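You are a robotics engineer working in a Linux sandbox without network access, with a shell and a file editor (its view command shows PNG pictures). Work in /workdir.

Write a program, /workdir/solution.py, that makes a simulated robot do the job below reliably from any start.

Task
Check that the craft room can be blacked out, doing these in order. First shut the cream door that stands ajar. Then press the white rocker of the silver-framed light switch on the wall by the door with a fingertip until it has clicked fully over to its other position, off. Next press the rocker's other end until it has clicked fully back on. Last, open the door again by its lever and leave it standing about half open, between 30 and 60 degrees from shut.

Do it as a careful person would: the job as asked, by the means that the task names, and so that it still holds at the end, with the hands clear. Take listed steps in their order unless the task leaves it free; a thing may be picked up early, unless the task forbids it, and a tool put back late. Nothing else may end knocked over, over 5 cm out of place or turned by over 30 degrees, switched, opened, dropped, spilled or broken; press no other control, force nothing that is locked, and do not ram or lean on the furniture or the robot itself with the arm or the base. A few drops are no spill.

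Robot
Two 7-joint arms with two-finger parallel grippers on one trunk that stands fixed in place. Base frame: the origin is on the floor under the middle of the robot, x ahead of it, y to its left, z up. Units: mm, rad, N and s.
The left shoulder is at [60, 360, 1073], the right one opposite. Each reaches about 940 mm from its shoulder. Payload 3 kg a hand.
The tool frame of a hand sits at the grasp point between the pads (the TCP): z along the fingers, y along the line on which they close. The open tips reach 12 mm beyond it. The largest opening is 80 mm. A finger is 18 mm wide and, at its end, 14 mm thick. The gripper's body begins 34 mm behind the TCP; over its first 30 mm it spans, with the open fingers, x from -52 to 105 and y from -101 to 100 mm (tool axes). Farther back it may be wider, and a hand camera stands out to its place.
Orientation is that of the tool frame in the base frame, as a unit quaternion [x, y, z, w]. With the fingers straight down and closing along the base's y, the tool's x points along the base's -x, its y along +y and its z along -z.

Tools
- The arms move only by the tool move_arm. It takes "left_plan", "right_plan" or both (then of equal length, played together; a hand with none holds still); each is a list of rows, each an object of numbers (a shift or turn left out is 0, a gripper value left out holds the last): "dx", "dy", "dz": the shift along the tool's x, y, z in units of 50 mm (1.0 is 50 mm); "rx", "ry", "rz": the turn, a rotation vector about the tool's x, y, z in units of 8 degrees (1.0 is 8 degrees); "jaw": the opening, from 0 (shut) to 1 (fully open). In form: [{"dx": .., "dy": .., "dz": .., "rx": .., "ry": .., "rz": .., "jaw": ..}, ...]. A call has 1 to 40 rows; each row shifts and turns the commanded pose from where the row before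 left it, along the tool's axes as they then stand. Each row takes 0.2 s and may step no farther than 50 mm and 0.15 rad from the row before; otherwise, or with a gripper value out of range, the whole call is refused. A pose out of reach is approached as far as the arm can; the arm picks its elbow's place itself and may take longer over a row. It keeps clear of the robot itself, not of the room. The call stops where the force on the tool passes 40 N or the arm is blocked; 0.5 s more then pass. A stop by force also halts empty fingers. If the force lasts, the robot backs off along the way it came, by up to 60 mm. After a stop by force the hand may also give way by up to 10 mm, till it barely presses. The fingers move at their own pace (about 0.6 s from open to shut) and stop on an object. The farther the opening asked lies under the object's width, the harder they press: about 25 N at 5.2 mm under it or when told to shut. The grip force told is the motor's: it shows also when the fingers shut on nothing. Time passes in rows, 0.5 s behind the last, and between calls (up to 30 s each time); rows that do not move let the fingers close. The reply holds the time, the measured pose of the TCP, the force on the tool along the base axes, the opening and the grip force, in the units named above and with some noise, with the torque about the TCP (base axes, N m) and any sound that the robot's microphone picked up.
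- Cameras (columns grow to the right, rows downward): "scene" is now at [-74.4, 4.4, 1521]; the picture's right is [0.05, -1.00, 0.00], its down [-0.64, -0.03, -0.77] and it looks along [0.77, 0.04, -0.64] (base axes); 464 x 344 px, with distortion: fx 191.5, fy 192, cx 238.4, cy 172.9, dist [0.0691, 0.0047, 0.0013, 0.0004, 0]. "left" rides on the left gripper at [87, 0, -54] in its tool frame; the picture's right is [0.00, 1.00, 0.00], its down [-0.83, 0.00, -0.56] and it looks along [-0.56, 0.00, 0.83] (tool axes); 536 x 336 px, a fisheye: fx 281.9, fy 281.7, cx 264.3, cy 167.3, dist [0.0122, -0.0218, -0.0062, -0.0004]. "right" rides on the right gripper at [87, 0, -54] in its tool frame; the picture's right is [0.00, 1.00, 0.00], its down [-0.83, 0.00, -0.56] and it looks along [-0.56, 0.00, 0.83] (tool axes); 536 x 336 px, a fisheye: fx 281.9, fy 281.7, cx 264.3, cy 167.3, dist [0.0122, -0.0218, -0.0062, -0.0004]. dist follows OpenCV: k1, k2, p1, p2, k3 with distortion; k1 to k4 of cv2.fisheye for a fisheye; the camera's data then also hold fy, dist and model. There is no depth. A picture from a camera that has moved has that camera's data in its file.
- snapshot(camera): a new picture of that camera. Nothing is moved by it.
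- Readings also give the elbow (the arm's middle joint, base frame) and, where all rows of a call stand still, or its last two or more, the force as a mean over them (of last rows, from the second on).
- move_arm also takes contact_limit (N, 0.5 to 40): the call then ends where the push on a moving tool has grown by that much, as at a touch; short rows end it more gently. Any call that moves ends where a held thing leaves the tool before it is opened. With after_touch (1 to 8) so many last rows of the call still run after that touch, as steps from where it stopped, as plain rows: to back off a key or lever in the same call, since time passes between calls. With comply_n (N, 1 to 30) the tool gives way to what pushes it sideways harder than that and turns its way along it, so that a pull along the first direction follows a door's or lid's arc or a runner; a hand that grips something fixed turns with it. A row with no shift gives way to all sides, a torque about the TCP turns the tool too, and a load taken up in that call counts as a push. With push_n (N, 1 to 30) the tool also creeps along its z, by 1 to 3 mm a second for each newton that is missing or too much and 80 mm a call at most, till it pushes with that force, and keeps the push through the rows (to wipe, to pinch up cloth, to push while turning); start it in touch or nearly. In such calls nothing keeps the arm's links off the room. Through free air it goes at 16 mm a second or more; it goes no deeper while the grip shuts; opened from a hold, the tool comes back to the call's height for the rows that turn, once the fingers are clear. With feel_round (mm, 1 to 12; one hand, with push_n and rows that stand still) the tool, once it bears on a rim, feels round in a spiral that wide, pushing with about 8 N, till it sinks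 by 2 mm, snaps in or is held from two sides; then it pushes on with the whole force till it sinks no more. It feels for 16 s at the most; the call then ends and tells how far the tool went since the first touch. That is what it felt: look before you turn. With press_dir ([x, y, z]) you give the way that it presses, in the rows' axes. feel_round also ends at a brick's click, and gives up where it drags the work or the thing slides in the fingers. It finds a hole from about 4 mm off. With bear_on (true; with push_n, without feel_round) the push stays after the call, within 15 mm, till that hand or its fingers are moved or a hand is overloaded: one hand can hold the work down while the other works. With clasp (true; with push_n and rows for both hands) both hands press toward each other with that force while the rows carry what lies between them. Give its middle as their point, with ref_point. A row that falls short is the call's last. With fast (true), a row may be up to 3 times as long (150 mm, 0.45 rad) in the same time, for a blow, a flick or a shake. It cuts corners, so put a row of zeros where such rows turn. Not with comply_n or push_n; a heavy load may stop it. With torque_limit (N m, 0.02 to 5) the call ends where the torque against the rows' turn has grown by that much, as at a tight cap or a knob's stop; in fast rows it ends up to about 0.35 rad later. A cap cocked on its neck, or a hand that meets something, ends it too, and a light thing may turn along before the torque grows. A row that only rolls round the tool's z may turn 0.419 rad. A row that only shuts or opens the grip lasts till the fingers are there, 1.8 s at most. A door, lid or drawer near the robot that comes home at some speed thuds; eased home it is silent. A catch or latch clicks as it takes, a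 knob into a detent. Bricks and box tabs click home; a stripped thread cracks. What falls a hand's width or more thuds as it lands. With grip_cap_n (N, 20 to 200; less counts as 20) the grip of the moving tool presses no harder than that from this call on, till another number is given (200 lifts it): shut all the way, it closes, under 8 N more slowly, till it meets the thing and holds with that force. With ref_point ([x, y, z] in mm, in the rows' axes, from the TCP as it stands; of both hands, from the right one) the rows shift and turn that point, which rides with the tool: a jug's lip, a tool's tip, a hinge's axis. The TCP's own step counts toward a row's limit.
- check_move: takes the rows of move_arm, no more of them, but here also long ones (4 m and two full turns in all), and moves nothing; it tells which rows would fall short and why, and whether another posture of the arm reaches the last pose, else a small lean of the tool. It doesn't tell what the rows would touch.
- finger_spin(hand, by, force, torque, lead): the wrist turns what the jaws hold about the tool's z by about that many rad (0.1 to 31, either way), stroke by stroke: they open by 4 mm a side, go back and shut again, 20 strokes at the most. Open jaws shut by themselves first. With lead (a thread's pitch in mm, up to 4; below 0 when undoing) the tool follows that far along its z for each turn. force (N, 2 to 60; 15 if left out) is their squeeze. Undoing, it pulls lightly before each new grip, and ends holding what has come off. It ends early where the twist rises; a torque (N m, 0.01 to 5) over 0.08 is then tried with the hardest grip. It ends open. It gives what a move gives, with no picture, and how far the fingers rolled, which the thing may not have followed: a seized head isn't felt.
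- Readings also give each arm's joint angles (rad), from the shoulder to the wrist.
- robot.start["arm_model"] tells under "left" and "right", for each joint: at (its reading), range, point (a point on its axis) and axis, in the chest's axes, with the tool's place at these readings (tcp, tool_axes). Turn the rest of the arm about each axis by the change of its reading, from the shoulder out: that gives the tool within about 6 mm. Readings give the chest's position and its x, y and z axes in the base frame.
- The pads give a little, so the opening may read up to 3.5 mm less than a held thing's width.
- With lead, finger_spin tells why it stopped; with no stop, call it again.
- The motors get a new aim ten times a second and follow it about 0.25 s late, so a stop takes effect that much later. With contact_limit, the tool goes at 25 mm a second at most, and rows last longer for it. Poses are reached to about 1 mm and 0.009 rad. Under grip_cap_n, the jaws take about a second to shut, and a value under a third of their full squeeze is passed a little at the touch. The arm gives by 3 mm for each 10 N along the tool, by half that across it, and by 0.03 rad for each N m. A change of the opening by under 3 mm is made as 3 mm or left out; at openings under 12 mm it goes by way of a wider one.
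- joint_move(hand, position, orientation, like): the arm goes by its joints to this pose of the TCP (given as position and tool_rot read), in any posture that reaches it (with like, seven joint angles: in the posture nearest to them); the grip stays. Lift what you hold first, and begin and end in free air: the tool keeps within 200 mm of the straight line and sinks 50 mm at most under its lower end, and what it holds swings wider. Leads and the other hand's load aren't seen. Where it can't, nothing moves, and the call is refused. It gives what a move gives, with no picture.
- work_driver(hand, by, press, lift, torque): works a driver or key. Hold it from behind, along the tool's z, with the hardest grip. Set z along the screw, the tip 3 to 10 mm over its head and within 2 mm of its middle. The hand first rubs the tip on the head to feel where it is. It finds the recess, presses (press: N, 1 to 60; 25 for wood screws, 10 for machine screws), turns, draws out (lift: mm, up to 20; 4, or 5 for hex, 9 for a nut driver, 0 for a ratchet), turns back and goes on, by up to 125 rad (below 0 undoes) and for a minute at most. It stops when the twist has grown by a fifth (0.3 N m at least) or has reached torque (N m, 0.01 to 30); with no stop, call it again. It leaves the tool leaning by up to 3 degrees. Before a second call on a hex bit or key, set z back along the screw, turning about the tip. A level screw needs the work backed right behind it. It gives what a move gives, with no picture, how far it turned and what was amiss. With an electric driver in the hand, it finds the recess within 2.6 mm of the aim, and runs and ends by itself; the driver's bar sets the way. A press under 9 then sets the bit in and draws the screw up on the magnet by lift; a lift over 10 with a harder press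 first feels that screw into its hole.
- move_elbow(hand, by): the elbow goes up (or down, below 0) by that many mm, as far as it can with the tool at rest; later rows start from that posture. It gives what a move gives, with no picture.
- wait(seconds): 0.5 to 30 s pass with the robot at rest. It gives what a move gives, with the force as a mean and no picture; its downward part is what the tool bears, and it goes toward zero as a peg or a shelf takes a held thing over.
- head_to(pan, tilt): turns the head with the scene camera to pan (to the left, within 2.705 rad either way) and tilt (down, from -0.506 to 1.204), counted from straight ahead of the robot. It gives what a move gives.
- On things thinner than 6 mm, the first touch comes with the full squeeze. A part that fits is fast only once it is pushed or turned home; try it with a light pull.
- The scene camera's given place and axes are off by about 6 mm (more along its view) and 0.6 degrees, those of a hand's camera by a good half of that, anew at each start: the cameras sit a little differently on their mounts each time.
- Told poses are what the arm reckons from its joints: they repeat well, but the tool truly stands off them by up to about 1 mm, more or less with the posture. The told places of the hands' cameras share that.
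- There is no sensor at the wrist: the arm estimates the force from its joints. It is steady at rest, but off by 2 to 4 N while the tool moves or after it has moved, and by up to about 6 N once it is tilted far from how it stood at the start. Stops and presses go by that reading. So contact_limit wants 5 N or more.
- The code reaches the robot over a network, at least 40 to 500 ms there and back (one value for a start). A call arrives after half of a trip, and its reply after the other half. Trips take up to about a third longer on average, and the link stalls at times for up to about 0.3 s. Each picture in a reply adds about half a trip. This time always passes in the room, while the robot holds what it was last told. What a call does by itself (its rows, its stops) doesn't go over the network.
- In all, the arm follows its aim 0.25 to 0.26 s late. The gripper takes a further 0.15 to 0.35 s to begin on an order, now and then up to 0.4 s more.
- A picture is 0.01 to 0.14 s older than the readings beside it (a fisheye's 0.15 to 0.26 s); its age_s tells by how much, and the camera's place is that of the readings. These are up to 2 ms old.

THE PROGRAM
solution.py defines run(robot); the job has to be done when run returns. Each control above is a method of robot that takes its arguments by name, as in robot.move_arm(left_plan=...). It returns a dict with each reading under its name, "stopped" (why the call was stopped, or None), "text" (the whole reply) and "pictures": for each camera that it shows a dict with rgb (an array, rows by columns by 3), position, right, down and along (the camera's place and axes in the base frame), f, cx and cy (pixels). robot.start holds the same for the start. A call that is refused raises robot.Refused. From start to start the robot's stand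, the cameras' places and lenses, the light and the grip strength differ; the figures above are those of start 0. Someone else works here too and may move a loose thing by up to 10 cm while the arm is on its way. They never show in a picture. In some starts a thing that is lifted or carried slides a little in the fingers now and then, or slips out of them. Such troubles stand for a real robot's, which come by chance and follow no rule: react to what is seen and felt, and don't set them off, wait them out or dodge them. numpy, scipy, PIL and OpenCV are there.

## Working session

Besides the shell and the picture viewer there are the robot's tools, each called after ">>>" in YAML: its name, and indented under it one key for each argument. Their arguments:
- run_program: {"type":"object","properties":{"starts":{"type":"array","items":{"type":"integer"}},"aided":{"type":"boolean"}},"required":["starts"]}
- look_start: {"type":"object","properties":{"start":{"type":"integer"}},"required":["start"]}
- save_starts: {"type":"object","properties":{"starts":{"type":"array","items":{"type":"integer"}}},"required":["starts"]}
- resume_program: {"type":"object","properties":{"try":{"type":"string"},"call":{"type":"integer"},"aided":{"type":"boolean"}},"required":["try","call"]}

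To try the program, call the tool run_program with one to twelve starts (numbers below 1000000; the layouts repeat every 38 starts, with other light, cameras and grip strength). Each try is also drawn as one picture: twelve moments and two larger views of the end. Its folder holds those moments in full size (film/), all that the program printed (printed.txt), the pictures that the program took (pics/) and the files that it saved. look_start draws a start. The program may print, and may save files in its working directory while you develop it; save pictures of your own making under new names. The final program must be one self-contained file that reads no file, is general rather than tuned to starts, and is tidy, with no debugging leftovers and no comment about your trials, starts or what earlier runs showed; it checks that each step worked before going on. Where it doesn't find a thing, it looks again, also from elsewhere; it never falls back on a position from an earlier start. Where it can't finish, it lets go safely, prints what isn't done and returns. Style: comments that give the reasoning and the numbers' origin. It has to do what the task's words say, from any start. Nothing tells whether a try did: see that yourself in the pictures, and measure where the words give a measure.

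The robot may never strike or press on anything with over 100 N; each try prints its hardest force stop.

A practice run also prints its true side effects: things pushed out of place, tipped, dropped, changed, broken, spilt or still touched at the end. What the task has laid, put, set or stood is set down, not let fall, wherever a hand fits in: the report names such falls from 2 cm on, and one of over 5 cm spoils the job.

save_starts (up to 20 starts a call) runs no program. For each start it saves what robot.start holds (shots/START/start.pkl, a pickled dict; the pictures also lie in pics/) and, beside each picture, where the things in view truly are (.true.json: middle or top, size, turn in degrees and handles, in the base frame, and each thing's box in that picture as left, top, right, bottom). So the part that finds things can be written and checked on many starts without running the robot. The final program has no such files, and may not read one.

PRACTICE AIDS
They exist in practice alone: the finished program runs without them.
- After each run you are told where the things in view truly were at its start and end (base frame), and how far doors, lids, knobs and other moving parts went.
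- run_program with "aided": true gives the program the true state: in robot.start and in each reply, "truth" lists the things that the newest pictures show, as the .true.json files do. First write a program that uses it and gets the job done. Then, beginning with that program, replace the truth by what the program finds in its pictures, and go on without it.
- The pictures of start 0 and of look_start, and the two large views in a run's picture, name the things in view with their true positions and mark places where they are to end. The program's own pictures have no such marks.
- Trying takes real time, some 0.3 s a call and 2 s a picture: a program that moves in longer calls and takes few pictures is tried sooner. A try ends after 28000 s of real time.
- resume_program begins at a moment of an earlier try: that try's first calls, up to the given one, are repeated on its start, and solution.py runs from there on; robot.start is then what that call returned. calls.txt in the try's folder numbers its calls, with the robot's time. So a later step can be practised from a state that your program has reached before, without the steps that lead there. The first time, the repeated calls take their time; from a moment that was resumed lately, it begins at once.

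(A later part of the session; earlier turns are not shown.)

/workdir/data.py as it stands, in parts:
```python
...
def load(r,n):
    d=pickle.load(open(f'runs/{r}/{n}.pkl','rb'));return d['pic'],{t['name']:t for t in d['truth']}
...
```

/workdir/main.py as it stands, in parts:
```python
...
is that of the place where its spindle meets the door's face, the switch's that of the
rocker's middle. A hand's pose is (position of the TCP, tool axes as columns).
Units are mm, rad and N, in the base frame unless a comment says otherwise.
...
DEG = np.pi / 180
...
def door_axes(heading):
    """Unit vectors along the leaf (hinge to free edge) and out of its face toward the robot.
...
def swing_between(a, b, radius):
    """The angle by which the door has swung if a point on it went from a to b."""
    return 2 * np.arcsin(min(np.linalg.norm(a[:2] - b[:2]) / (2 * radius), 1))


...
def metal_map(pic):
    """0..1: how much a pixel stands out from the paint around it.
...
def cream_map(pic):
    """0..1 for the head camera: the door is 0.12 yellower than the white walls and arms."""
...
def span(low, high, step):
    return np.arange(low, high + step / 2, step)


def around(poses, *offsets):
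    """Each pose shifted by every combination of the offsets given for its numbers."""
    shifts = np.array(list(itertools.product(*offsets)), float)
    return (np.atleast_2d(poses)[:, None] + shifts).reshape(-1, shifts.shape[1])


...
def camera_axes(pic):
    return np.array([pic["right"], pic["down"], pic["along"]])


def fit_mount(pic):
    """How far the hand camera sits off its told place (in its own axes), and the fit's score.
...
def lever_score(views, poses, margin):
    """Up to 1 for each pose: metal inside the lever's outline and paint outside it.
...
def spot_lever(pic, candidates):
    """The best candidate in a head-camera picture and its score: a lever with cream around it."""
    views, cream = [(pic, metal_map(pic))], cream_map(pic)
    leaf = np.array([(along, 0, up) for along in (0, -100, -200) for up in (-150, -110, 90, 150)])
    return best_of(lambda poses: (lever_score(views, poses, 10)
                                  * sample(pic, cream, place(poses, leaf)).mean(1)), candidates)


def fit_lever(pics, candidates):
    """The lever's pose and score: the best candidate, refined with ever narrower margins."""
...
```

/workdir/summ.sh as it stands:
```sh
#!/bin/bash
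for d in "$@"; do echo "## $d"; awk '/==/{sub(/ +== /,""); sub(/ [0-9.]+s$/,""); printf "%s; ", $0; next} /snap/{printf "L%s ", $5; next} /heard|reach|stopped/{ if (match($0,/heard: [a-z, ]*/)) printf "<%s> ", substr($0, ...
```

```bash
cd /workdir && ./summ.sh runs/011_* | cut -c1-1800
```

```text
## runs/011_start10
L5.00 spot_lever [ 634. 10. 1000. 20.] 0.47; L4.98 fit_mount [2.8 1.9 1.2] 0.94; fit_lever [ 604.1 -7.5 1023.8 20. ] 0.56; L4.94 L4.88 fit_lever [ 615.1 -5.3 1020.6 15.8] 0.78; L4.91 find_radius 760.0; <click> L5.03 L4.98 fit_lever [ 800.9 -29.5 1020.8 1.4] 0.8; L5.25 fit_switch [ 791.2 -351.5 1139.8 1.4] 1.0; L5.37 L5.34 fit_switch [ 786.2 -350.5 1141.8 1.4] 1.0; L5.16 <click> L4.84 flip_rocker 1; L4.93 <click> L5.25 flip_rocker -1; unlatch True; pull_door [ 503.8 38.7 1020.8 24.5]; L4.85 L4.82 fit_lever [ 502.7 34.2 1020.3 24.9] 0.72; pull_door [ 314.5 158.3 1020.3 41.9]; L4.91 spot_lever [ 306.9 168.7 1020.8 42.4] 0.5; Done: door shut, light off and on again, door left 41 degrees open.
## runs/011_start12
L5.00 spot_lever [ 718. 0. 1000. 20.] 0.38; L5.04 fit_mount [ 2.4 -0.2 -1.5] 0.95; fit_lever [ 670.5 -5.1 1019.6 10. ] 0.52; L5.00 L5.17 fit_lever [ 666.5 -6.1 1019.6 14.6] 0.74; L5.03 find_radius 716.0; <click> L5.06 L5.11 fit_lever [ 852.7 -29.7 1019.3 0.2] 0.75; L5.31 fit_switch [ 838.5 -352. 1139.3 0.2] 1.0; L5.35 L5.29 fit_switch [ 835.5 -351.2 1141.3 0.2] 1.0; L5.31 <click> L4.94 flip_rocker 1; L5.00 <click> L5.30 flip_rocker -1; <thud> unlatch True; pull_door [ 568.4 30.3 1019.3 23.6]; L4.97 L4.88 fit_lever [ 568.4 26. 1019.8 23.6] 0.66; pull_door [ 388.2 139.2 1019.8 40.7]; L4.89 spot_lever [ 397.9 135.5 1019.3 39.7] 0.54; Done: door shut, light off and on again, door left 40 degrees open.
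## runs/011_start13
L5.10 spot_lever [ 634. 60. 1000. 20.] 0.51; L5.20 fit_mount [-1. -1.2 4.8] 0.92; fit_lever [ 620.5 46.4 1020. 10. ] 0.57; L4.96 L5.03 fit_lever [ 615.5 45.6 1019.5 15. ] 0.77; L4.97 find_radius 740.0; <click> L5.14 L5.19 fit_lever [ 802.2 22.2 1019.5 0.2] 0.74; L5.33 fit_switch [ 797. -302.8 1140.5 0.2] 1.0; L5.36 L5.38 fit_switch [ 786. -300.1 1141. 0.2] 1.0; L5.34 <click> L4.95 flip_rocker 1; L4.94 <click> L5.27 flip_rocker -1; <thud> unlatch True; pull_door [ 510.8 83.1 1019.5 23.4]; L4.88 L4.97 fit_lever [ 510.7 81.3 1019.8 23.8] 0.69; pull_door [ 325.7 198.5 1019.8 40.8]; L4.98 spot_lever [ 317.3 197.4 1019.5 41.2] 0.42; Done: door shut, light off and on again, door left 41 degrees open.
## runs/011_start2
L5.03 spot_lever [ 658. 50. 1000. 20.] 0.45; L4.99 fit_mount [1.2 2.2 3.2] 0.95; fit_lever [ 601.8 41.9 1024.7 20. ] 0.53; L5.02 fit_lever [ 599.5 39.6 1026.5 20. ] 0.54; L4.99 L5.02 fit_lever [ 616. 44.1 1020.2 14.9] 0.75; L4.89 find_radius 712.0; <click> L5.14 L5.10 fit_lever [ 802.2 20. 1020. 0.6] 0.74; L5.33 fit_switch [ 796.5 -303.9 1140. 0.6] 1.0; L5.32 L5.28 fit_switch [ 783.5 -301.4 1141.5 0.6] 1.0; L5.33 <click> L4.99 flip_rocker 1; L4.97 <click> L5.29 flip_rocker -1; unlatch True; pull_door [ 523. 80.5 1020. 23.8]; L4.92 L4.95 fit_lever [ 522.2 75.3 1020.2 23.4] 0.71; pull_door [ 342.7 187.2 1020.2 40.5]; L4.94 spot_lever [ 355.9 183.8 1020. 39.6] 0.54; Done: door shut, light off and on again, door left 39 degrees open.
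## runs/011_start28
L5.10 spot_lever [ 670. 40. 1000. 20.] 0.42; L4.97 fit_mount [-1.2 -1.9 5.5] 0.9; fit_lever [ 651.4 41.4 1024. 20. ] 0.5; L4.91 L4.95 fit_lever [ 665.9 44.2 1020. 14.8] 0.75; L5.11 find_radius 732.0; <click, thud> L5.00 L5.04 fit_lever [ 852.7 20.1 1020. -0.4] 0.73; L5.20 fit_switch [ 852.8 -302.4 1139. -0.4] 1.0; L5.22 L5.12 fit_switch [ 835.8 -300.9 1141. -0.4] 0.99; L5.14 <click> L4.87 flip_rocker 1; L4.91 <click> L5.22 flip_rocker -1; <thud> unlatch True; pull_door [ 563.6 77.6 1020. 22.9]; L4.85 L4.87 fit_lever [ 564.1 78.7 1019.8 24.1] 0.68; pull_door [ 380.9 196.3 1019.8 41.2]; L4.98 spot_lever [ 371.4 188.6 1020. 40.6] 0.42; Done: door shut, light off and on again, door left 41 degrees open.
## runs/011_start38
L5.23 spot_lever [ 574. 0. 1000. 20.] 0.49; L4.92 fit_mount [ 1.1 -0.4 -1. ] 0.95; fit_lever [ 554.1 -6.4 1022.6 20. ] 0.57; L4.79 L4.84 fit_lever [ 564.8 -4.7 1019.3 15.5] 0.79; L5.11 find_radius 736.0; <click> L5.05 L4.96 fit_lever [ 751.9 -28.9 1019.6 0.7] 0.81; L5.28 fit_switch [ 747.7 -351.8 1142.6 0.7] 1.0; L5.13 L5.14 fit_switch [ 736.7 -350.8 1141.8 0.7] 1.0; L5.24 <click> L4.89 flip_rocker 1; L4.86 <click> L5.22 flip_rocker -1; unlatch True; pull_door [ 461.9 34.8 1019.6 24. ]; L4.84 L4.72 fit_lever [ 463.2 30.5 1019.3 23.5] 0.71; pull_door [ 278.5 146. 1019.3 40.5]; L5.13 spot_lever [ 261.9 142.6 1019.6 42.7] 0.46; Done: door shut, light off and on again, door left 41 degrees open.
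## runs/011_start41
L5.03 spot_lever [ 574. 0. 1000. 20.] 0.52; L5.06 fit_mount [-2.5 -1.8 2. ] 0.93; fit_lever [ 553.1 -7.8 1024.5 20. ] 0.6; L4.89 L4.97 fit_lever [ 565.3 -6. 1020.5 15.4] 0.78; L4.91 find_radius 732.0; <click> L5.01 L4.98 fit_lever [ 751.6 -29.5 1020.5 1.2] 0.8; L5.27 fit_switch [ 746.8 -352.4 1140.5 1.2] 1.0; L5.22 L5.31 fit_switch [ 735.8 -350.9 1141. 1.2] 1.0; L5.24 <click> L4.75 flip_rocker 1; L4.85 <click> L5.16 flip_rocker -1; unlatch True; pull_door [ 464.4 35.8 1020.5 24.4]; L4.90 L4.81 fit_lever [ 464.5 29.6 1020.5 23.9] 0.73; pull_door [ 281. 146.6 1020.5 41. ]; L4.96 spot_lever [ 265.8 144.8 1020.5 43.2] 0.44; Done: door shut, light off and on again, door left 41 degrees open.
## runs/011_start44
L5.24 spot_lever [ 586. -10. 1000. 20.] 0.43; L4.98 fit_mount [ 0.2 -4.4 -3.8] 0.94; fit_lever [ 550.8 -10.8 1024.3 20. ] 0.55; L5.04 L4.84 fit_lever [ 564.8 -6.1 1019.3 15.9] 0.8; L5.11 find_radius 724.0; <click> L5.00 L5.03 fit_lever [ 751. -30.4 1019.5 1.4] 0.78; L5.25 fit_switch [ 743.2 -351.3 1140.5 1.4] 1.0; L5.26 L5.27 fit_switch [ 736.7 -350. 1141.5 1.4] 0.99; L5.39 <click> L4.87 flip_rocker 1; L4.87 <click> L5.27 flip_rocker -1; unlatch True; pull_door [ 467.2 35.1 1019.5 24.6]; L4.87 L4.86 fit_lever [ 467.3 27.9 1019.3 23.4] 0.74; pull_door [ 285.2 141.2 1019.3 40.4]; L5.15 spot_lever [ 280.4 134.7 1019.5 42.4] 0.42; Done: door shut, light off and on again, door left 40 degrees open.
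## runs/011_start45
L4.97 spot_lever [ 694. 60. 1000. 20.] 0.45; L5.07 fit_mount [1.1 0.5 2.5] 0.94; fit_lever [ 654.2 42.6 1023.8 20. ] 0.52; L4.92 L4.97 fit_lever [ 666.5 46.4 1020.5 15. ] 0.76; L4.87 find_radius 748.0; <click> L5.06 L5.09 fit_lever [ 852. 21.7 1020.8 0.6] 0.74; L5.35 fit_switch [ 846.5 -302.3 1142.8 0.6] 1.0; L5.35 L5.40 fit_switch [ 835.5 -300.8 1143.5 0.6] 1.0; L5.34 <click> L4.91 flip_rocker 1; L4.90 <click> L5.25 flip_rocker -1; unlatch True; pull_door [ 557.6 85.7 1020.8 23.9]; L4.90 L4.86 fit_lever [ 555.5 84.3 1020.5 24.5] 0.7; pull_door [ 369.3 205.3 1020.5 41.6]; L4.91 spot_lever [ 363.4 210.6 1020.8 41.6] 0.38; Done: door shut, light off and on again, door left 41 degrees open.
## runs/011_start54
L5.05 spot_lever [ 730. -10. 1000. 0.] 0.4; L5.00 fit_mount [ 2. 3.8 -1.5] 0.98; fit_lever [ 672.1 -1.6 1017.5 10. ] 0.43; L5.06 fit_lever [ 669.5 -2.4 1018.9 10. ] 0.43; L5.06 fit_lever [ 670.3 -1.9 1017.7 10. ] 0.41; L4.99 fit_lever [ 670.3 -0.9 1017.4 10. ] 0.34; Not done: shut the door, switch the light off, switch it on again, open the door. Reason: the hand camera does not find the door's lever
## runs/011_start8
L4.86 spot_lever [ 622. 40. 1000. 20.] 0.37; L5.08 fit_mount [ 0.5 -2.1 -0.2] 0.94; fit_lever [ 604.3 43.6 1022.3 20. ] 0.54; L5.07 L4.93 fit_lever [ 614. 45.8 1019.8 16. ] 0.77; L4.96 find_radius 744.0; <click> L5.16 L5.03 fit_lever [ 799.6 21.7 1020. 1.4] 0.75; L5.29 fit_switch [ 791.6 -300.2 1141. 1.4] 1.0; L5.23 L5.27 fit_switch [ 785.6 -299.4 1141. 1.4] 1.0; L5.23 <click> L5.00 flip_rocker 1; L4.93 <click> L5.25 flip_rocker -1; <thud> unlatch True; pull_door [ 507.9 89.2 1020. 24.6]; L4.94 L4.91 fit_lever [ 508.2 82.6 1019.5 24.4] 0.7; pull_door [ 322.3 203.3 1019.5 41.6]; L4.87 spot_lever [ 311.4 196.7 1020. 42.9] 0.27; L4.87 spot_lever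 [ 311.4 196.7 1020. 42.9] 0.25; L4.93 spot_lever [ 316.2 200.3 1020. 42.4] 0.3; L4.88 spot_lever [ 316.2 192.3 1020. 42.4] 0.28; L4.88 spot_lever [ 311.4 196.7 1020. 42.9] 0.35; Done: door shut, light off and on again, door left 41 degrees open.
## runs/011_start9
L5.09 spot_lever [ 586. 0. 1000. 20.] 0.44; L4.95 fit_mount [1.8 2.4 5.8] 0.92; fit_lever [ 553.6 -6.8 1023.5 20. ] 0.57; L4.84 L4.84 fit_lever [ 564.6 -5.8 1019.5 16.4] 0.77; L5.02 find_radius 760.0; <click, thud> L5.00 L4.93 fit_lever [ 749.8 -29.9 1020. 1.7] 0.79; L5.17 fit_switch [ 740.2 -350.7 1141. 1.7] 1.0; L5.27 L5.16 fit_switch [ 736.2 -350.7 1141. 1.7] 1.0; L5.19 <click> L4.74 flip_rocker 1; L4.77 <click> L5.17 flip_rocker -1; unlatch True; pull_door [ 451.1 41.1 1020. 25. ]; L4.91 L4.82 fit_lever [ 451. 35.2 1019.8 24.6] 0.7; pull_door [ 262.8 157.7 1019.8 41.6]; L4.99 spot_lever [ 256.9 155.3 1020. 42.7] 0.47; Done: door shut, light off and on again, door left 41 degrees open.
```

```bash
cd /workdir && cat runs/011_start28/printed.txt | cut -c1-260; ls runs/011_start28 | head -50
```

```text
1 m 1.7 5  [379.7, 227.0, 1314.4] F [0.9, -0.1, 2.1] 80.0 [0.24, -0.6, 0.1, 2.01, 0.05, 1.72, 0.33] 
2 j 5.7 0  [59.6, 839.8, 1300.4] F [0.2, 0.9, 0.1] 80.0 [-1.5, -0.21, -0.06, 1.71, -0.01, 1.64, 0.0] 
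3 m 8.6 10  [400.0, -360.3, 1279.5] F [-1.0, 1.1, 1.5] 80.0 [0.23, -0.66, -0.15, 2.14, -0.09, 1.65, 0.1] 
6 snap scene light 5.10
   == spot_lever [ 670.   40. 1000.   20.] 0.42 0.2s
7 j 15.0 0  [476.3, 62.7, 1129.6] F [0.5, 0.7, 1.2] 80.0 [1.0, 0.03, 0.08, 2.19, -1.59, 1.23, 0.65] 
8 m 16.1 1  [476.2, 62.7, 1130.9] F [0.7, 0.1, 1.1] 80.0 [0.99, 0.02, 0.08, 2.2, -1.59, 1.22, 0.65] 
10 snap right light 4.97
   == fit_mount [-1.2 -1.9  5.5] 0.9 0.0s
   == fit_lever [ 651.4   41.4 1024.    20. ] 0.5 0.1s
11 m 19.5 3  [518.5, 131.6, 1158.8] F [-1.2, -0.9, 2.5] 80.0 [1.08, 0.32, 0.02, 1.68, -1.27, 1.4, 0.37] 
13 snap right light 4.91
14 m 22.9 4  [478.6, 70.6, 1053.3] F [0.5, -0.5, 1.4] 80.0 [1.06, 0.13, -0.0, 2.26, -1.78, 1.15, 0.88] 
16 snap right light 4.95
   == fit_lever [ 665.9   44.2 1020.    14.8] 0.75 0.2s
19 snap scene light 5.11
   == find_radius 732.0 0.0s
20 m 30.2 5  [556.5, 72.4, 1184.5] F [-1.1, -0.7, 0.6] 0.0 [0.99, 0.13, -0.03, 1.96, -1.62, 1.19, 0.5] 
21 m 31.8 3  [627.8, 54.3, 1174.1] F [0.9, 1.2, 2.6] 0.0 [0.91, 0.24, -0.08, 1.85, -1.68, 1.07, 0.52] 
22 m 40.9 26 {'contact_limit': 7} [819.7, 20.5, 1172.4] F [-1.2, -1.6, 2.0] 0.0 [0.64, 0.61, -0.2, 1.3, -1.81, 0.49, 0.47] ['stopped in row 16 (right hand): the force on the tool changed by as much as was asked; the commanded pose now ']
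23 m 47.2 36 {'contact_limit': 28} [838.1, 21.0, 1171.2] F [-5.1, -2.4, 1.4] 0.0 [0.61, 0.68, -0.2, 1.21, -1.76, 0.47, 0.42] ['heard: click, thud', 'stopped in row 28 (right hand): the force on the tool changed by as much as was asked; the commanded pose now '
24 m 48.9 4  [730.0, 19.7, 1186.0] F [1.2, 0.4, 1.1] 0.0 [0.75, 0.33, -0.2, 1.67, -1.92, 0.58, 0.57] 
25 m 50.4 3  [696.6, 60.0, 1154.3] F [2.7, -1.6, 1.3] 79.5 [0.78, 0.35, -0.13, 1.68, -1.52, 0.67, 0.26] 
27 snap right light 5.00
28 m 53.8 4  [679.9, -12.2, 1050.8] F [1.5, -0.4, 0.9] 79.5 [0.68, 0.3, -0.15, 1.97, -2.65, 0.58, 1.28] 
30 snap right light 5.04
   == fit_lever [ 852.7   20.1 1020.    -0.4] 0.73 0.2s
31 m 58.8 7  [524.7, -2.4, 1200.8] F [-0.1, -1.0, 1.7] 79.5 [0.85, -0.2, -0.03, 2.24, -1.52, 0.83, 0.3] 
32 j 61.9 0  [575.1, -281.7, 1250.3] F [0.9, -1.8, 2.2] 79.5 [-0.17, -0.52, 0.3, 2.57, -0.06, 0.02, 0.23] 
33 m 63.7 1  [574.5, -281.8, 1249.9] F [0.9, -1.4, 1.5] 79.5 [-0.17, -0.52, 0.3, 2.58, -0.06, 0.01, 0.23] 
35 snap right light 5.20
   == fit_switch [ 852.8 -302.4 1139.    -0.4] 1.0 0.3s
36 m 67.8 5  [712.9, -272.6, 1209.4] F [0.5, 1.1, 2.3] 79.5 [-1.29, -0.14, 1.35, 2.2, -0.33, -0.1, 0.46] 
38 snap right light 5.22
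39 m 71.2 3  [742.5, -333.4, 1189.0] F [0.6, -0.1, 0.0] 79.5 [-2.55, -0.08, 2.55, 2.15, -0.18, -0.15, 0.22] 
41 snap right light 5.12
   == fit_switch [ 835.8 -300.9 1141.    -0.4] 0.99 0.1s
42 m 74.9 2  [745.7, -300.7, 1161.3] F [-0.2, -1.5, 2.1] 0.0 [-2.29, -0.18, 2.33, 2.16, -0.13, -0.2, 0.26] 
44 snap right light 5.14
45 m 77.9 2  [799.6, -302.0, 1157.2] F [-0.4, 0.8, 2.0] 0.0 [-2.72, -0.3, 2.73, 1.96, -0.19, -0.15, 0.31] 
46 m 83.2 32 {'contact_limit': 14} [820.4, -301.5, 1157.1] F [0.4, 0.0, 1.3] 0.0 [-2.8, -0.35, 2.82, 1.87, -0.18, -0.13, 0.3] ['heard: click', 'stopped in row 23 (right hand): the force on the tool passed its limit at 40 N (the readings are from after th']
47 m 84.8 3  [745.8, -301.9, 1161.6] F [-0.3, -0.3, 4.4] 0.0 [-2.3, -0.17, 2.33, 2.16, -0.14, -0.2, 0.27] 
49 snap right light 4.87
   == flip_rocker 1 0.1s
50 m 87.6 1  [746.0, -301.7, 1161.5] F [-0.3, -0.4, 4.6] 0.0 [-2.3, -0.17, 2.33, 2.16, -0.14, -0.2, 0.27] 
52 snap right light 4.91
53 m 90.8 2  [799.6, -300.6, 1120.3] F [0.6, -2.7, 2.0] 0.0 [-2.72, -0.36, 2.72, 1.98, -0.25, -0.24, 0.38] 
54 m 96.8 32 {'contact_limit': 14} [820.6, -299.8, 1121.7] F [-1.4, 0.6, 2.3] 0.0 [-2.8, -0.4, 2.79, 1.89, -0.27, -0.21, 0.39] ['heard: click', 'stopped in row 26 (right hand): the force on the tool changed by as much as was asked; the commanded pose now ']
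55 m 99.0 3  [746.8, -300.5, 1160.4] F [0.4, -0.8, 0.9] 0.0 [-2.28, -0.18, 2.31, 2.16, -0.16, -0.21, 0.3] 
57 snap right light 5.22
   == flip_rocker -1 0.1s
58 m 103.5 6  [574.6, -282.7, 1250.2] F [0.6, -1.1, 2.8] 0.0 [-0.19, -0.52, 0.32, 2.57, -0.02, 0.01, 0.2] 
59 j 108.6 0  [593.2, 26.7, 1076.9] F [1.4, -1.5, -0.2] 0.0 [0.16, 0.14, 0.5, 2.13, -2.46, 0.54, 1.06] 
60 m 110.8 6  [770.5, 88.7, 1028.9] F [0.8, -1.6, 2.0] 56.5 [0.28, 0.75, 0.36, 1.38, -2.44, 0.43, 0.81] 
61 m 113.2 8 {'contact_limit': 8} [804.6, 100.4, 1019.7] F [1.3, -0.3, 2.4] 56.5 [0.3, 0.9, 0.35, 1.16, -2.37, 0.36, 0.69] 
62 m 115.0 2  [804.1, 100.3, 1018.7] F [-0.7, 0.1, 1.6] 16.0 [0.3, 0.9, 0.35, 1.16, -2.37, 0.36, 0.69] 
63 m 118.6 13  [803.3, 89.8, 981.8] F [1.6, 9.5, 10.0] 15.8 [0.41, 0.9, 0.21, 1.2, -1.91, 0.48, -0.18] 
64 m 120.0 3  [802.6, 83.4, 972.3] F [2.3, 11.8, 8.9] 15.8 [0.43, 0.9, 0.19, 1.22, -1.86, 0.53, -0.34] 
65 m 122.4 8 {'contact_limit': 25} [767.2, 86.4, 971.7] F [1.7, 9.8, 8.2] 15.8 [0.48, 0.8, 0.18, 1.38, -1.86, 0.63, -0.26] 
66 m 131.2 36  [770.4, 103.6, 1018.3] F [0.8, -1.5, -2.5] 16.0 [0.37, 0.77, 0.29, 1.35, -2.33, 0.47, 0.76] ['heard: thud']
   == unlatch True 0.0s
67 m 136.1 20 {'comply_n': 6} [551.5, 171.1, 1018.6] F [1.2, 5.0, 0.5] 16.0 [0.68, 0.52, 0.4, 1.81, -1.84, 1.2, 0.75] 
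68 m 138.5 2  [552.1, 169.4, 1016.5] F [0.2, -0.3, 1.4] 56.0 [0.68, 0.52, 0.4, 1.81, -1.84, 1.2, 0.75] 
69 m 140.1 4  [499.2, 173.8, 1029.2] F [0.6, -0.9, 3.5] 56.0 [0.72, 0.44, 0.44, 1.9, -1.78, 1.26, 0.77] 
   == pull_door [ 563.6   77.6 1020.    22.9] 0.0s
70 m 142.0 5  [400.8, 111.1, 1139.7] F [0.8, 1.7, 0.4] 80.0 [0.72, 0.0, 0.52, 2.18, -1.48, 1.27, 0.64] 
72 snap right light 4.85
73 m 145.4 4  [403.6, 74.1, 1024.9] F [-0.6, -0.9, 0.9] 80.0 [0.69, 0.08, 0.5, 2.42, -1.84, 1.21, 1.01] 
75 snap right light 4.87
   == fit_lever [ 564.1   78.7 1019.8   24.1] 0.68 0.1s
76 m 149.1 4  [493.8, 90.7, 1024.6] F [0.5, -0.8, 0.2] 56.0 [0.55, 0.15, 0.37, 2.31, -2.39, 0.89, 1.21] 
77 m 151.5 8 {'contact_limit': 8} [527.8, 103.6, 1019.2] F [0.0, -1.0, 1.3] 56.0 [0.53, 0.24, 0.35, 2.2, -2.43, 0.87, 1.19] 
78 m 153.4 2  [527.4, 104.0, 1019.9] F [0.4, 0.1, 3.3] 18.8 [0.54, 0.24, 0.35, 2.2, -2.43, 0.88, 1.18] 
79 m 157.6 17 {'comply_n': 6} [351.7, 228.9, 1020.2] F [-1.1, -2.7, 2.4] 17.5 [0.91, 0.48, 0.55, 1.97, -1.83, 1.53, 0.86] 
80 m 159.2 2  [354.2, 229.2, 1020.2] F [2.1, 0.3, 2.2] 56.5 [0.9, 0.48, 0.55, 1.97, -1.83, 1.51, 0.87] 
81 m 160.9 4  [299.0, 226.2, 1026.4] F [1.3, 2.4, -0.4] 56.5 [0.96, 0.44, 0.59, 2.01, -1.75, 1.58, 0.88] 
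   == pull_door [ 380.9  196.3 1019.8   41.2] 0.0s
82 m 164.4 12  [299.2, -129.3, 1149.5] F [-1.1, 1.4, 4.5] 56.5 [1.02, -0.93, -0.06, 2.74, -0.49, 1.11, -0.42] 
85 snap scene light 4.98
   == spot_lever [ 371.4  188.6 1020.    40.6] 0.42 0.0s
Done: door shut, light off and on again, door left 41 degrees open.
calls.txt
film
film.png
p006.pkl
p010.pkl
p013.pkl
p016.pkl
p019.pkl
p027.pkl
p030.pkl
p035.pkl
p038.pkl
p041.pkl
p044.pkl
p049.pkl
p052.pkl
p057.pkl
p072.pkl
p075.pkl
p085.pkl
pics
printed.txt
solution.py
```

```bash
cd /workdir && for d in runs/011_*; do echo "## $d"; grep -E "contact_limit': (14|28|36|7)" $d/printed.txt | sed -E 's/\[[-0-9., ]+\] \[/[/; s/the force on the tool//' | cut -c1-230; done
```

```text
## runs/011_start10
22 m 36.5 26 {'contact_limit': 7} [769.8, -32.1, 1170.4] F [-5.5, -0.8, -1.5] 0.0 ['stopped in row 16 (right hand):  changed by as much as was asked; the commanded pose now ']
23 m 42.9 35 {'contact_limit': 28} [787.8, -32.0, 1169.2] F [-7.4, -2.7, -0.4] 0.0 ['heard: click', 'stopped in row 28 (right hand):  changed by as much as was asked; the commanded pose now ']
46 m 76.1 32 {'contact_limit': 14} [770.4, -351.3, 1157.7] F [-5.8, -0.2, -1.3] 0.0 ['heard: click', 'stopped in row 25 (right hand):  changed by as much as was asked; the commanded pose now ']
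54 m 88.2 32 {'contact_limit': 14} [771.0, -351.5, 1122.4] F [-6.6, -0.3, -1.7] 0.0 ['heard: click', 'stopped in row 25 (right hand):  changed by as much as was asked; the commanded pose now ']
## runs/011_start12
22 m 40.6 26 {'contact_limit': 7} [820.0, -29.5, 1169.7] F [-1.5, -4.3, -1.2] 0.0 ['stopped in row 17 (right hand):  changed by as much as was asked; the commanded pose now ']
23 m 46.9 36 {'contact_limit': 28} [838.4, -29.3, 1168.8] F [-4.2, -4.4, 1.6] 0.0 ['heard: click', 'stopped in row 28 (right hand):  changed by as much as was asked; the commanded pose now ']
46 m 83.3 32 {'contact_limit': 14} [820.8, -351.2, 1156.8] F [0.1, -1.7, 0.3] 0.0 ['heard: click', 'stopped in row 26 (right hand):  changed by as much as was asked; the commanded pose now ']
54 m 97.0 32 {'contact_limit': 14} [821.0, -351.0, 1122.2] F [0.8, -3.3, -1.7] 0.0 ['heard: click', 'stopped in row 26 (right hand):  changed by as much as was asked; the commanded pose now ']
## runs/011_start13
22 m 36.5 26 {'contact_limit': 7} [769.4, 22.5, 1169.5] F [-3.5, 0.3, -3.3] 0.0 ['stopped in row 16 (right hand):  changed by as much as was asked; the commanded pose now ']
23 m 42.9 35 {'contact_limit': 28} [787.5, 23.0, 1167.6] F [-6.8, -0.1, -5.1] 0.0 ['heard: click', 'stopped in row 28 (right hand):  changed by as much as was asked; the commanded pose now ']
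46 m 74.7 32 {'contact_limit': 14} [770.2, -299.9, 1158.1] F [-0.6, 0.7, -2.0] 0.0 ['heard: click', 'stopped in row 25 (right hand):  changed by as much as was asked; the commanded pose now ']
54 m 87.5 32 {'contact_limit': 14} [770.7, -300.1, 1122.0] F [-2.0, 1.0, -1.1] 0.0 ['heard: click', 'stopped in row 26 (right hand):  changed by as much as was asked; the commanded pose now ']
## runs/011_start2
25 m 37.8 26 {'contact_limit': 7} [769.5, 20.7, 1170.0] F [-2.5, -1.4, -1.3] 0.0 ['stopped in row 17 (right hand):  changed by as much as was asked; the commanded pose now ']
26 m 43.8 36 {'contact_limit': 28} [787.8, 21.4, 1169.3] F [-5.2, -2.9, -0.3] 0.0 ['heard: click', 'stopped in row 27 (right hand):  changed by as much as was asked; the commanded pose now ']
49 m 73.0 33 {'contact_limit': 14} [770.3, -301.6, 1158.7] F [-1.5, -2.6, -1.9] 0.0 ['heard: click', 'stopped in row 30 (right hand):  changed by as much as was asked; the commanded pose now ']
57 m 85.5 33 {'contact_limit': 14} [770.6, -300.8, 1123.5] F [-0.2, -1.1, -0.3] 0.0 ['heard: click', 'stopped in row 31 (right hand):  changed by as much as was asked; the commanded pose now ']
## runs/011_start28
22 m 40.9 26 {'contact_limit': 7} [819.7, 20.5, 1172.4] F [-1.2, -1.6, 2.0] 0.0 ['stopped in row 16 (right hand):  changed by as much as was asked; the commanded pose now ']
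23 m 47.2 36 {'contact_limit': 28} [838.1, 21.0, 1171.2] F [-5.1, -2.4, 1.4] 0.0 ['heard: click, thud', 'stopped in row 28 (right hand):  changed by as much as was asked; the commanded pose now ']
46 m 83.2 32 {'contact_limit': 14} [820.4, -301.5, 1157.1] F [0.4, 0.0, 1.3] 0.0 ['heard: click', 'stopped in row 23 (right hand):  passed its limit at 40 N (the readings are from after th']
54 m 96.8 32 {'contact_limit': 14} [820.6, -299.8, 1121.7] F [-1.4, 0.6, 2.3] 0.0 ['heard: click', 'stopped in row 26 (right hand):  changed by as much as was asked; the commanded pose now ']
## runs/011_start38
22 m 29.8 26 {'contact_limit': 7} [551.9, -0.2, 1169.7] F [-3.5, 4.7, -3.3] 0.0 ['stopped in row 3 (right hand):  changed by as much as was asked; the commanded pose now l']
23 m 37.4 35 {'contact_limit': 28} [585.6, -9.9, 1168.1] F [-4.5, 4.8, -1.2] 0.0 [0.5, 0.03, 0.32, 2.12, -1.74, 1.1, 0.59] 
24 m 43.9 25 {'contact_limit': 7} [720.2, -30.0, 1168.3] F [-6.8, 3.8, -2.5] 0.0 ['stopped in row 13 (right hand):  changed by as much as was asked; the commanded pose now ']
25 m 50.4 36 {'contact_limit': 28} [738.0, -30.3, 1166.5] F [-6.7, 1.4, -4.1] 0.0 ['heard: click', 'stopped in row 30 (right hand):  changed by as much as was asked; the commanded pose now ']
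48 m 79.5 32 {'contact_limit': 14} [720.9, -350.3, 1158.7] F [-3.3, 2.1, -0.3] 0.0 ['heard: click', 'stopped in row 26 (right hand):  changed by as much as was asked; the commanded pose now ']
56 m 90.7 32 {'contact_limit': 14} [721.2, -349.9, 1121.4] F [-3.4, 5.2, -1.7] 0.0 ['heard: click', 'stopped in row 25 (right hand):  changed by as much as was asked; the commanded pose now ']
## runs/011_start41
22 m 34.4 26 {'contact_limit': 7} [720.4, -31.1, 1171.7] F [-4.6, -0.9, -1.0] 0.0 ['stopped in row 16 (right hand):  changed by as much as was asked; the commanded pose now ']
23 m 40.9 36 {'contact_limit': 28} [738.1, -31.7, 1170.2] F [-5.3, -1.6, -1.0] 0.0 ['heard: click', 'stopped in row 29 (right hand):  changed by as much as was asked; the commanded pose now ']
46 m 69.7 32 {'contact_limit': 14} [720.3, -350.1, 1156.1] F [-2.1, -0.4, -0.7] 0.0 ['heard: click', 'stopped in row 25 (right hand):  changed by as much as was asked; the commanded pose now ']
54 m 81.4 32 {'contact_limit': 14} [720.7, -350.3, 1121.3] F [-2.5, -1.2, -1.2] 0.0 ['heard: click', 'stopped in row 26 (right hand):  changed by as much as was asked; the commanded pose now ']
## runs/011_start44
22 m 39.5 26 {'contact_limit': 7} [719.6, -32.3, 1169.7] F [-2.5, -0.7, 2.0] 0.0 ['stopped in row 17 (right hand):  changed by as much as was asked; the commanded pose now ']
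23 m 46.4 36 {'contact_limit': 28} [737.8, -32.6, 1167.7] F [-1.3, -1.1, 1.9] 0.0 ['heard: click', 'stopped in row 30 (right hand):  changed by as much as was asked; the commanded pose now ']
46 m 80.5 32 {'contact_limit': 14} [720.4, -348.6, 1158.4] F [2.3, 1.6, 1.8] 0.0 ['heard: click', 'stopped in row 26 (right hand):  changed by as much as was asked; the commanded pose now ']
54 m 93.7 32 {'contact_limit': 14} [720.6, -349.6, 1122.8] F [-0.4, -0.7, 1.3] 0.0 ['heard: click', 'stopped in row 25 (right hand):  changed by as much as was asked; the commanded pose now ']
## runs/011_start45
22 m 34.0 26 {'contact_limit': 7} [819.7, 23.7, 1171.9] F [0.0, -1.6, -1.2] 0.0 ['stopped in row 16 (right hand):  changed by as much as was asked; the commanded pose now ']
23 m 40.0 35 {'contact_limit': 28} [838.1, 23.4, 1170.6] F [-3.4, -1.8, -2.5] 0.0 ['heard: click', 'stopped in row 28 (right hand):  changed by as much as was asked; the commanded pose now ']
46 m 68.1 32 {'contact_limit': 14} [820.9, -301.0, 1160.2] F [-2.3, -0.9, -2.7] 0.0 ['heard: click', 'stopped in row 26 (right hand):  changed by as much as was asked; the commanded pose now ']
54 m 79.2 32 {'contact_limit': 14} [820.8, -300.0, 1124.6] F [1.5, 0.1, -0.4] 0.0 ['heard: click', 'stopped in row 26 (right hand):  changed by as much as was asked; the commanded pose now ']
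## runs/011_start54
## runs/011_start8
22 m 35.1 26 {'contact_limit': 7} [769.7, 21.0, 1169.8] F [-3.6, 2.6, 0.7] 0.0 ['stopped in row 16 (right hand):  changed by as much as was asked; the commanded pose now ']
23 m 41.5 36 {'contact_limit': 28} [787.2, 21.2, 1168.3] F [-5.7, 0.4, -1.1] 0.0 ['heard: click', 'stopped in row 29 (right hand):  changed by as much as was asked; the commanded pose now ']
46 m 71.3 33 {'contact_limit': 14} [770.2, -299.2, 1158.4] F [-0.7, 1.4, 0.9] 0.0 ['heard: click', 'stopped in row 28 (right hand):  changed by as much as was asked; the commanded pose now ']
54 m 83.5 33 {'contact_limit': 14} [770.5, -298.8, 1121.6] F [-1.1, 0.6, -0.5] 0.0 ['heard: click', 'stopped in row 27 (right hand):  changed by as much as was asked; the commanded pose now ']
## runs/011_start9
22 m 33.7 26 {'contact_limit': 7} [719.0, -33.9, 1169.5] F [-3.7, 1.6, -1.0] 0.0 ['stopped in row 16 (right hand):  changed by as much as was asked; the commanded pose now ']
23 m 40.1 36 {'contact_limit': 28} [737.5, -34.1, 1168.3] F [-5.3, 0.5, -0.9] 0.0 ['heard: click, thud', 'stopped in row 29 (right hand):  changed by as much as was asked; the commanded pose now ']
46 m 68.1 33 {'contact_limit': 14} [720.4, -350.7, 1158.0] F [-2.3, 1.7, -1.0] 0.0 ['heard: click', 'stopped in row 27 (right hand):  changed by as much as was asked; the commanded pose now ']
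54 m 79.8 33 {'contact_limit': 14} [720.6, -349.6, 1122.6] F [-2.4, 2.6, -0.5] 0.0 ['heard: click', 'stopped in row 27 (right hand):  changed by as much as was asked; the commanded pose now ']
```

```bash
cd /workdir && cat runs/011_start28/calls.txt | cut -c1-200 | sed -n 40,58p; ls runs/011_start28/pics | head -30; ls runs
```

```text
40 72.6 s wait
41 72.9 s snapshot
42 74.9 s move_arm
43 76.2 s wait
44 76.5 s snapshot
45 77.9 s move_arm
46 83.2 s move_arm
47 84.8 s move_arm
48 86.1 s wait
49 86.4 s snapshot
50 87.6 s move_arm
51 89.0 s wait
52 89.3 s snapshot
53 90.8 s move_arm
54 96.8 s move_arm
55 99.0 s move_arm
56 100.3 s wait
57 100.6 s snapshot
58 103.5 s move_arm
000_left.json
000_left.png
000_right.json
000_right.png
000_scene.json
000_scene.png
008_scene.json
008_scene.png
013_right.json
013_right.png
016_right.json
016_right.png
020_right.json
020_right.png
023_scene.json
023_scene.png
033_right.json
033_right.png
037_right.json
037_right.png
043_right.json
043_right.png
047_right.json
047_right.png
050_right.json
050_right.png
054_right.json
054_right.png
061_right.json
061_right.png
002_start1
004_start0
005_start0
006_start0
007_start0
008_start3
008_start7
009_start22
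009_start4
009_start6
010_start1
010_start5
011_start10
011_start12
011_start13
011_start2
011_start28
011_start38
011_start41
011_start44
011_start45
011_start54
011_start8
011_start9
```

```bash
cd /workdir && cat > t20.py <<'EOF'
import pickle, glob, numpy as np, time
import main as m
from main import *
np.set_printoptions(precision=1, suppress=True, linewidth=200)
def hinge(s):
    s%=38
    if s in (0,3,6,9): return (748,692)
    if s in (1,10,14,18,26): return (798,692)
    if s in (4,12,16,20,24,30): return (848,692)
    if s in (7,22,28): return (848,742)
    return (798,742)
def true(s,deg):
    a,o=door_axes(deg*DEG); h=np.array([*hinge(s),1020.])
    return np.append(h+720*a-4.7*o,deg*DEG)
sh=lambda v:v*[1,1,1,1/DEG]
for d in sorted(glob.glob('runs/011_*')):
    s=int(d.split('start')[1])
    head=pickle.load(open(d+'/p006.pkl','rb')); far=pickle.load(open(d+'/p010.pkl','rb'))
    shift,sc=fit_mount(far); far={**far,'position':far['position']+shift@camera_axes(far)}
    T=true(s,15)
    out=[]
    for step in (20,10):
        anywhere = around(np.zeros(4), span(250, 1000, 12), span(-500, 600, 10), [1000], span(0, 40, step) * DEG)
        g,score=spot_lever(head,anywhere); out.append((sh(g),round(score,2)))
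    eye=head['position']
    line = [np.append(eye + k * (g[:3] - eye), 0) for k in span(0.75, 1.25, 0.012)]
    c=around(line,[0],span(-24,24,8),span(-24,24,8),span(0,40,8)*DEG)
    t=time.time(); l,score=fit_lever([far],c)
    l2,score2=fit_lever([far,far],c)
    print(s,*out,'| far',sh(l-T),round(score,2),'| free',sh(l2-T),round(score2,2),'%.1f'%(time.time()-t))
EOF
python t20.py
```

```text
10 (array([ 634.,   10., 1000.,   20.]), 0.47) (array([ 646.,   10., 1000.,   10.]), 0.48) | far [-4.9 -2.1  2.5  1. ] 0.7 | free [-2.7  0.2  2.   0.2] 0.71 0.4
12 (array([ 718.,    0., 1000.,   20.]), 0.38) (array([ 730.,    0., 1000.,   10.]), 0.4) | far [-2.9 -2.2  0.7  1. ] 0.65 | free [ 1.1 -1.2 -0.8 -0.9] 0.68 0.4
13 (array([ 634.,   60., 1000.,   20.]), 0.51) (array([ 646.,   60., 1000.,   10.]), 0.51) | far [-5.2 -0.4  2.3  1. ] 0.67 | free [-1.9  0.1  1.5 -1. ] 0.71 0.5
2 (array([ 658.,   50., 1000.,   20.]), 0.45) (array([ 658.,   40., 1000.,   10.]), 0.48) | far [-6.6 -3.3  3.2  1. ] 0.67 | free [-3.6 -1.3  2.2  0.1] 0.7 0.4
28 (array([ 670.,   40., 1000.,   20.]), 0.42) (array([ 682.,   40., 1000.,   10.]), 0.44) | far [-5.  -1.5  1.8  1. ] 0.69 | free [-2.7 -0.7  1.3 -0.1] 0.71 0.5
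38 (array([ 574.,    0., 1000.,   20.]), 0.49) (array([ 586.,    0., 1000.,   10.]), 0.52) | far [-5.7 -0.2  1.9  1. ] 0.7 | free [-3.2  0.3  1.4 -0.5] 0.72 0.4
41 (array([ 574.,    0., 1000.,   20.]), 0.52) (array([ 586.,    0., 1000.,   10.]), 0.54) | far [-3.4 -1.4  1.6  1. ] 0.7 | free [-2.9 -1.1  2.1  0.3] 0.7 0.4
44 (array([ 586.,  -10., 1000.,   20.]), 0.43) (array([ 598.,  -10., 1000.,   10.]), 0.48) | far [-4.2 -1.2  1.8  1. ] 0.69 | free [-2.4 -2.2  1.3 -0.5] 0.72 0.4
45 (array([ 694.,   60., 1000.,   20.]), 0.45) (array([ 706.,   60., 1000.,   10.]), 0.45) | far [-3.7 -1.3  1.7  1. ] 0.69 | free [-0.7  1.2  1.5 -0.9] 0.69 0.4
54 (array([ 730.,  -10., 1000.,    0.]), 0.4) (array([ 718.,  -10., 1000.,   10.]), 0.48) | far [-1.1  0.1  0.2  1. ] 0.64 | free [-1.1  0.1  0.2  1. ] 0.64 0.4
8 (array([ 622.,   40., 1000.,   20.]), 0.37) (array([ 634.,   40., 1000.,   10.]), 0.44) | far [-4.5  0.4  1.1  1. ] 0.68 | free [-4.   0.4  1.1  0.6] 0.68 0.4
9 (array([ 586.,    0., 1000.,   20.]), 0.44) (array([ 598.,    0., 1000.,   10.]), 0.47) | far [-3.4 -0.4  0.8  1. ] 0.71 | free [-3.6 -0.4  1.3  0.6] 0.71 0.4
```

```bash
cd /workdir && cat > t21.py <<'EOF'
import pickle, glob, numpy as np, time, re
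from main import *
from t20h import *
for d in sorted(glob.glob('runs/011_*')):
    s=int(d.split('start')[1])
    if s==54: continue
    ps=[p for p in sorted(glob.glob(d+'/p*.pkl')) if pickle.load(open(p,'rb'))['model']!='fisheye'][2:]
    for p in ps:
        pic=pickle.load(open(p,'rb'))
        arc=[true(s,a) for a in span(0,62,.5)]
        o=[]
        for c in (around(arc,[0],span(-24,24,8),[0],[0]), around(arc,[0],span(-24,24,4),span(-12,12,6),[0]), around(arc,span(-20,20,10),span(-24,24,4),span(-12,12,6),[0])):
            l,sc=spot_lever(pic,c); o.append((round(swing_between(true(s,0),l,720)/DEG,1),round(sc,2)))
        c=around(arc,[0],span(-24,24,4),span(-12,12,6),[0]); 
        far=c[np.abs(c[:,3]-l[3])>6*DEG]; lf,sf=spot_lever(pic,far)
        views=[(pic,metal_map(pic))]
        print(s,p[-8:],o,'false',round(lf[3]/DEG,1),round(sf,2),'lever only',lever_score(views,l[None],10).round(2))
EOF
sed -n '1,/^sh=/p' t20.py > t20h.py; python t21.py
python - <<'EOF'
import pickle, numpy as np, cv2
from main import *
p=pickle.load(open('runs/011_start8/p085.pkl','rb')); q=pickle.load(open('runs/011_start2/p088.pkl','rb'))
rows=[np.hstack([x['rgb'],np.dstack([metal_map(x)*255]*3),np.dstack([cream_map(x)*255]*3)]).astype(np.uint8) for x in (p,q)]
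cv2.imwrite('v_head.png',np.vstack(rows)[...,::-1])
EOF
```

```text
10 p085.pkl [(np.float64(43.5), 0.56), (np.float64(42.9), 0.56), (np.float64(42.8), 0.56)] false 12.0 0.36 lever only [0.6]
12 p085.pkl [(np.float64(39.2), 0.54), (np.float64(38.2), 0.55), (np.float64(38.5), 0.56)] false 11.0 0.3 lever only [0.6]
13 p085.pkl [(np.float64(42.0), 0.45), (np.float64(41.4), 0.46), (np.float64(41.4), 0.46)] false 12.0 0.21 lever only [0.5]
2 p088.pkl [(np.float64(38.7), 0.59), (np.float64(39.4), 0.61), (np.float64(39.1), 0.61)] false 9.5 0.26 lever only [0.6]
28 p085.pkl [(np.float64(41.5), 0.41), (np.float64(40.9), 0.42), (np.float64(40.9), 0.42)] false 24.0 0.19 lever only [0.4]
38 p087.pkl [(np.float64(42.0), 0.53), (np.float64(41.7), 0.54), (np.float64(41.7), 0.55)] false 11.5 0.22 lever only [0.6]
41 p085.pkl [(np.float64(42.3), 0.54), (np.float64(41.7), 0.6), (np.float64(41.7), 0.61)] false 47.5 0.2 lever only [0.6]
44 p085.pkl [(np.float64(40.8), 0.57), (np.float64(40.8), 0.57), (np.float64(40.9), 0.59)] false 48.5 0.21 lever only [0.7]
45 p085.pkl [(np.float64(42.8), 0.41), (np.float64(42.5), 0.42), (np.float64(41.9), 0.43)] false 48.5 0.2 lever only [0.5]
8 p085.pkl [(np.float64(42.3), 0.26), (np.float64(41.6), 0.29), (np.float64(41.6), 0.29)] false 15.0 0.17 lever only [0.3]
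8 p088.pkl [(np.float64(42.3), 0.25), (np.float64(41.9), 0.26), (np.float64(41.6), 0.28)] false 30.0 0.13 lever only [0.3]
8 p091.pkl [(np.float64(42.8), 0.28), (np.float64(41.9), 0.33), (np.float64(41.3), 0.35)] false 16.0 0.18 lever only [0.3]
8 p094.pkl [(np.float64(42.0), 0.31), (np.float64(41.5), 0.36), (np.float64(41.8), 0.36)] false 48.0 0.18 lever only [0.4]
8 p097.pkl [(np.float64(42.3), 0.35), (np.float64(41.6), 0.37), (np.float64(41.7), 0.37)] false 14.5 0.18 lever only [0.4]
9 p085.pkl [(np.float64(43.3), 0.5), (np.float64(42.6), 0.51), (np.float64(42.9), 0.52)] false 5.0 0.31 lever only [0.5]
```

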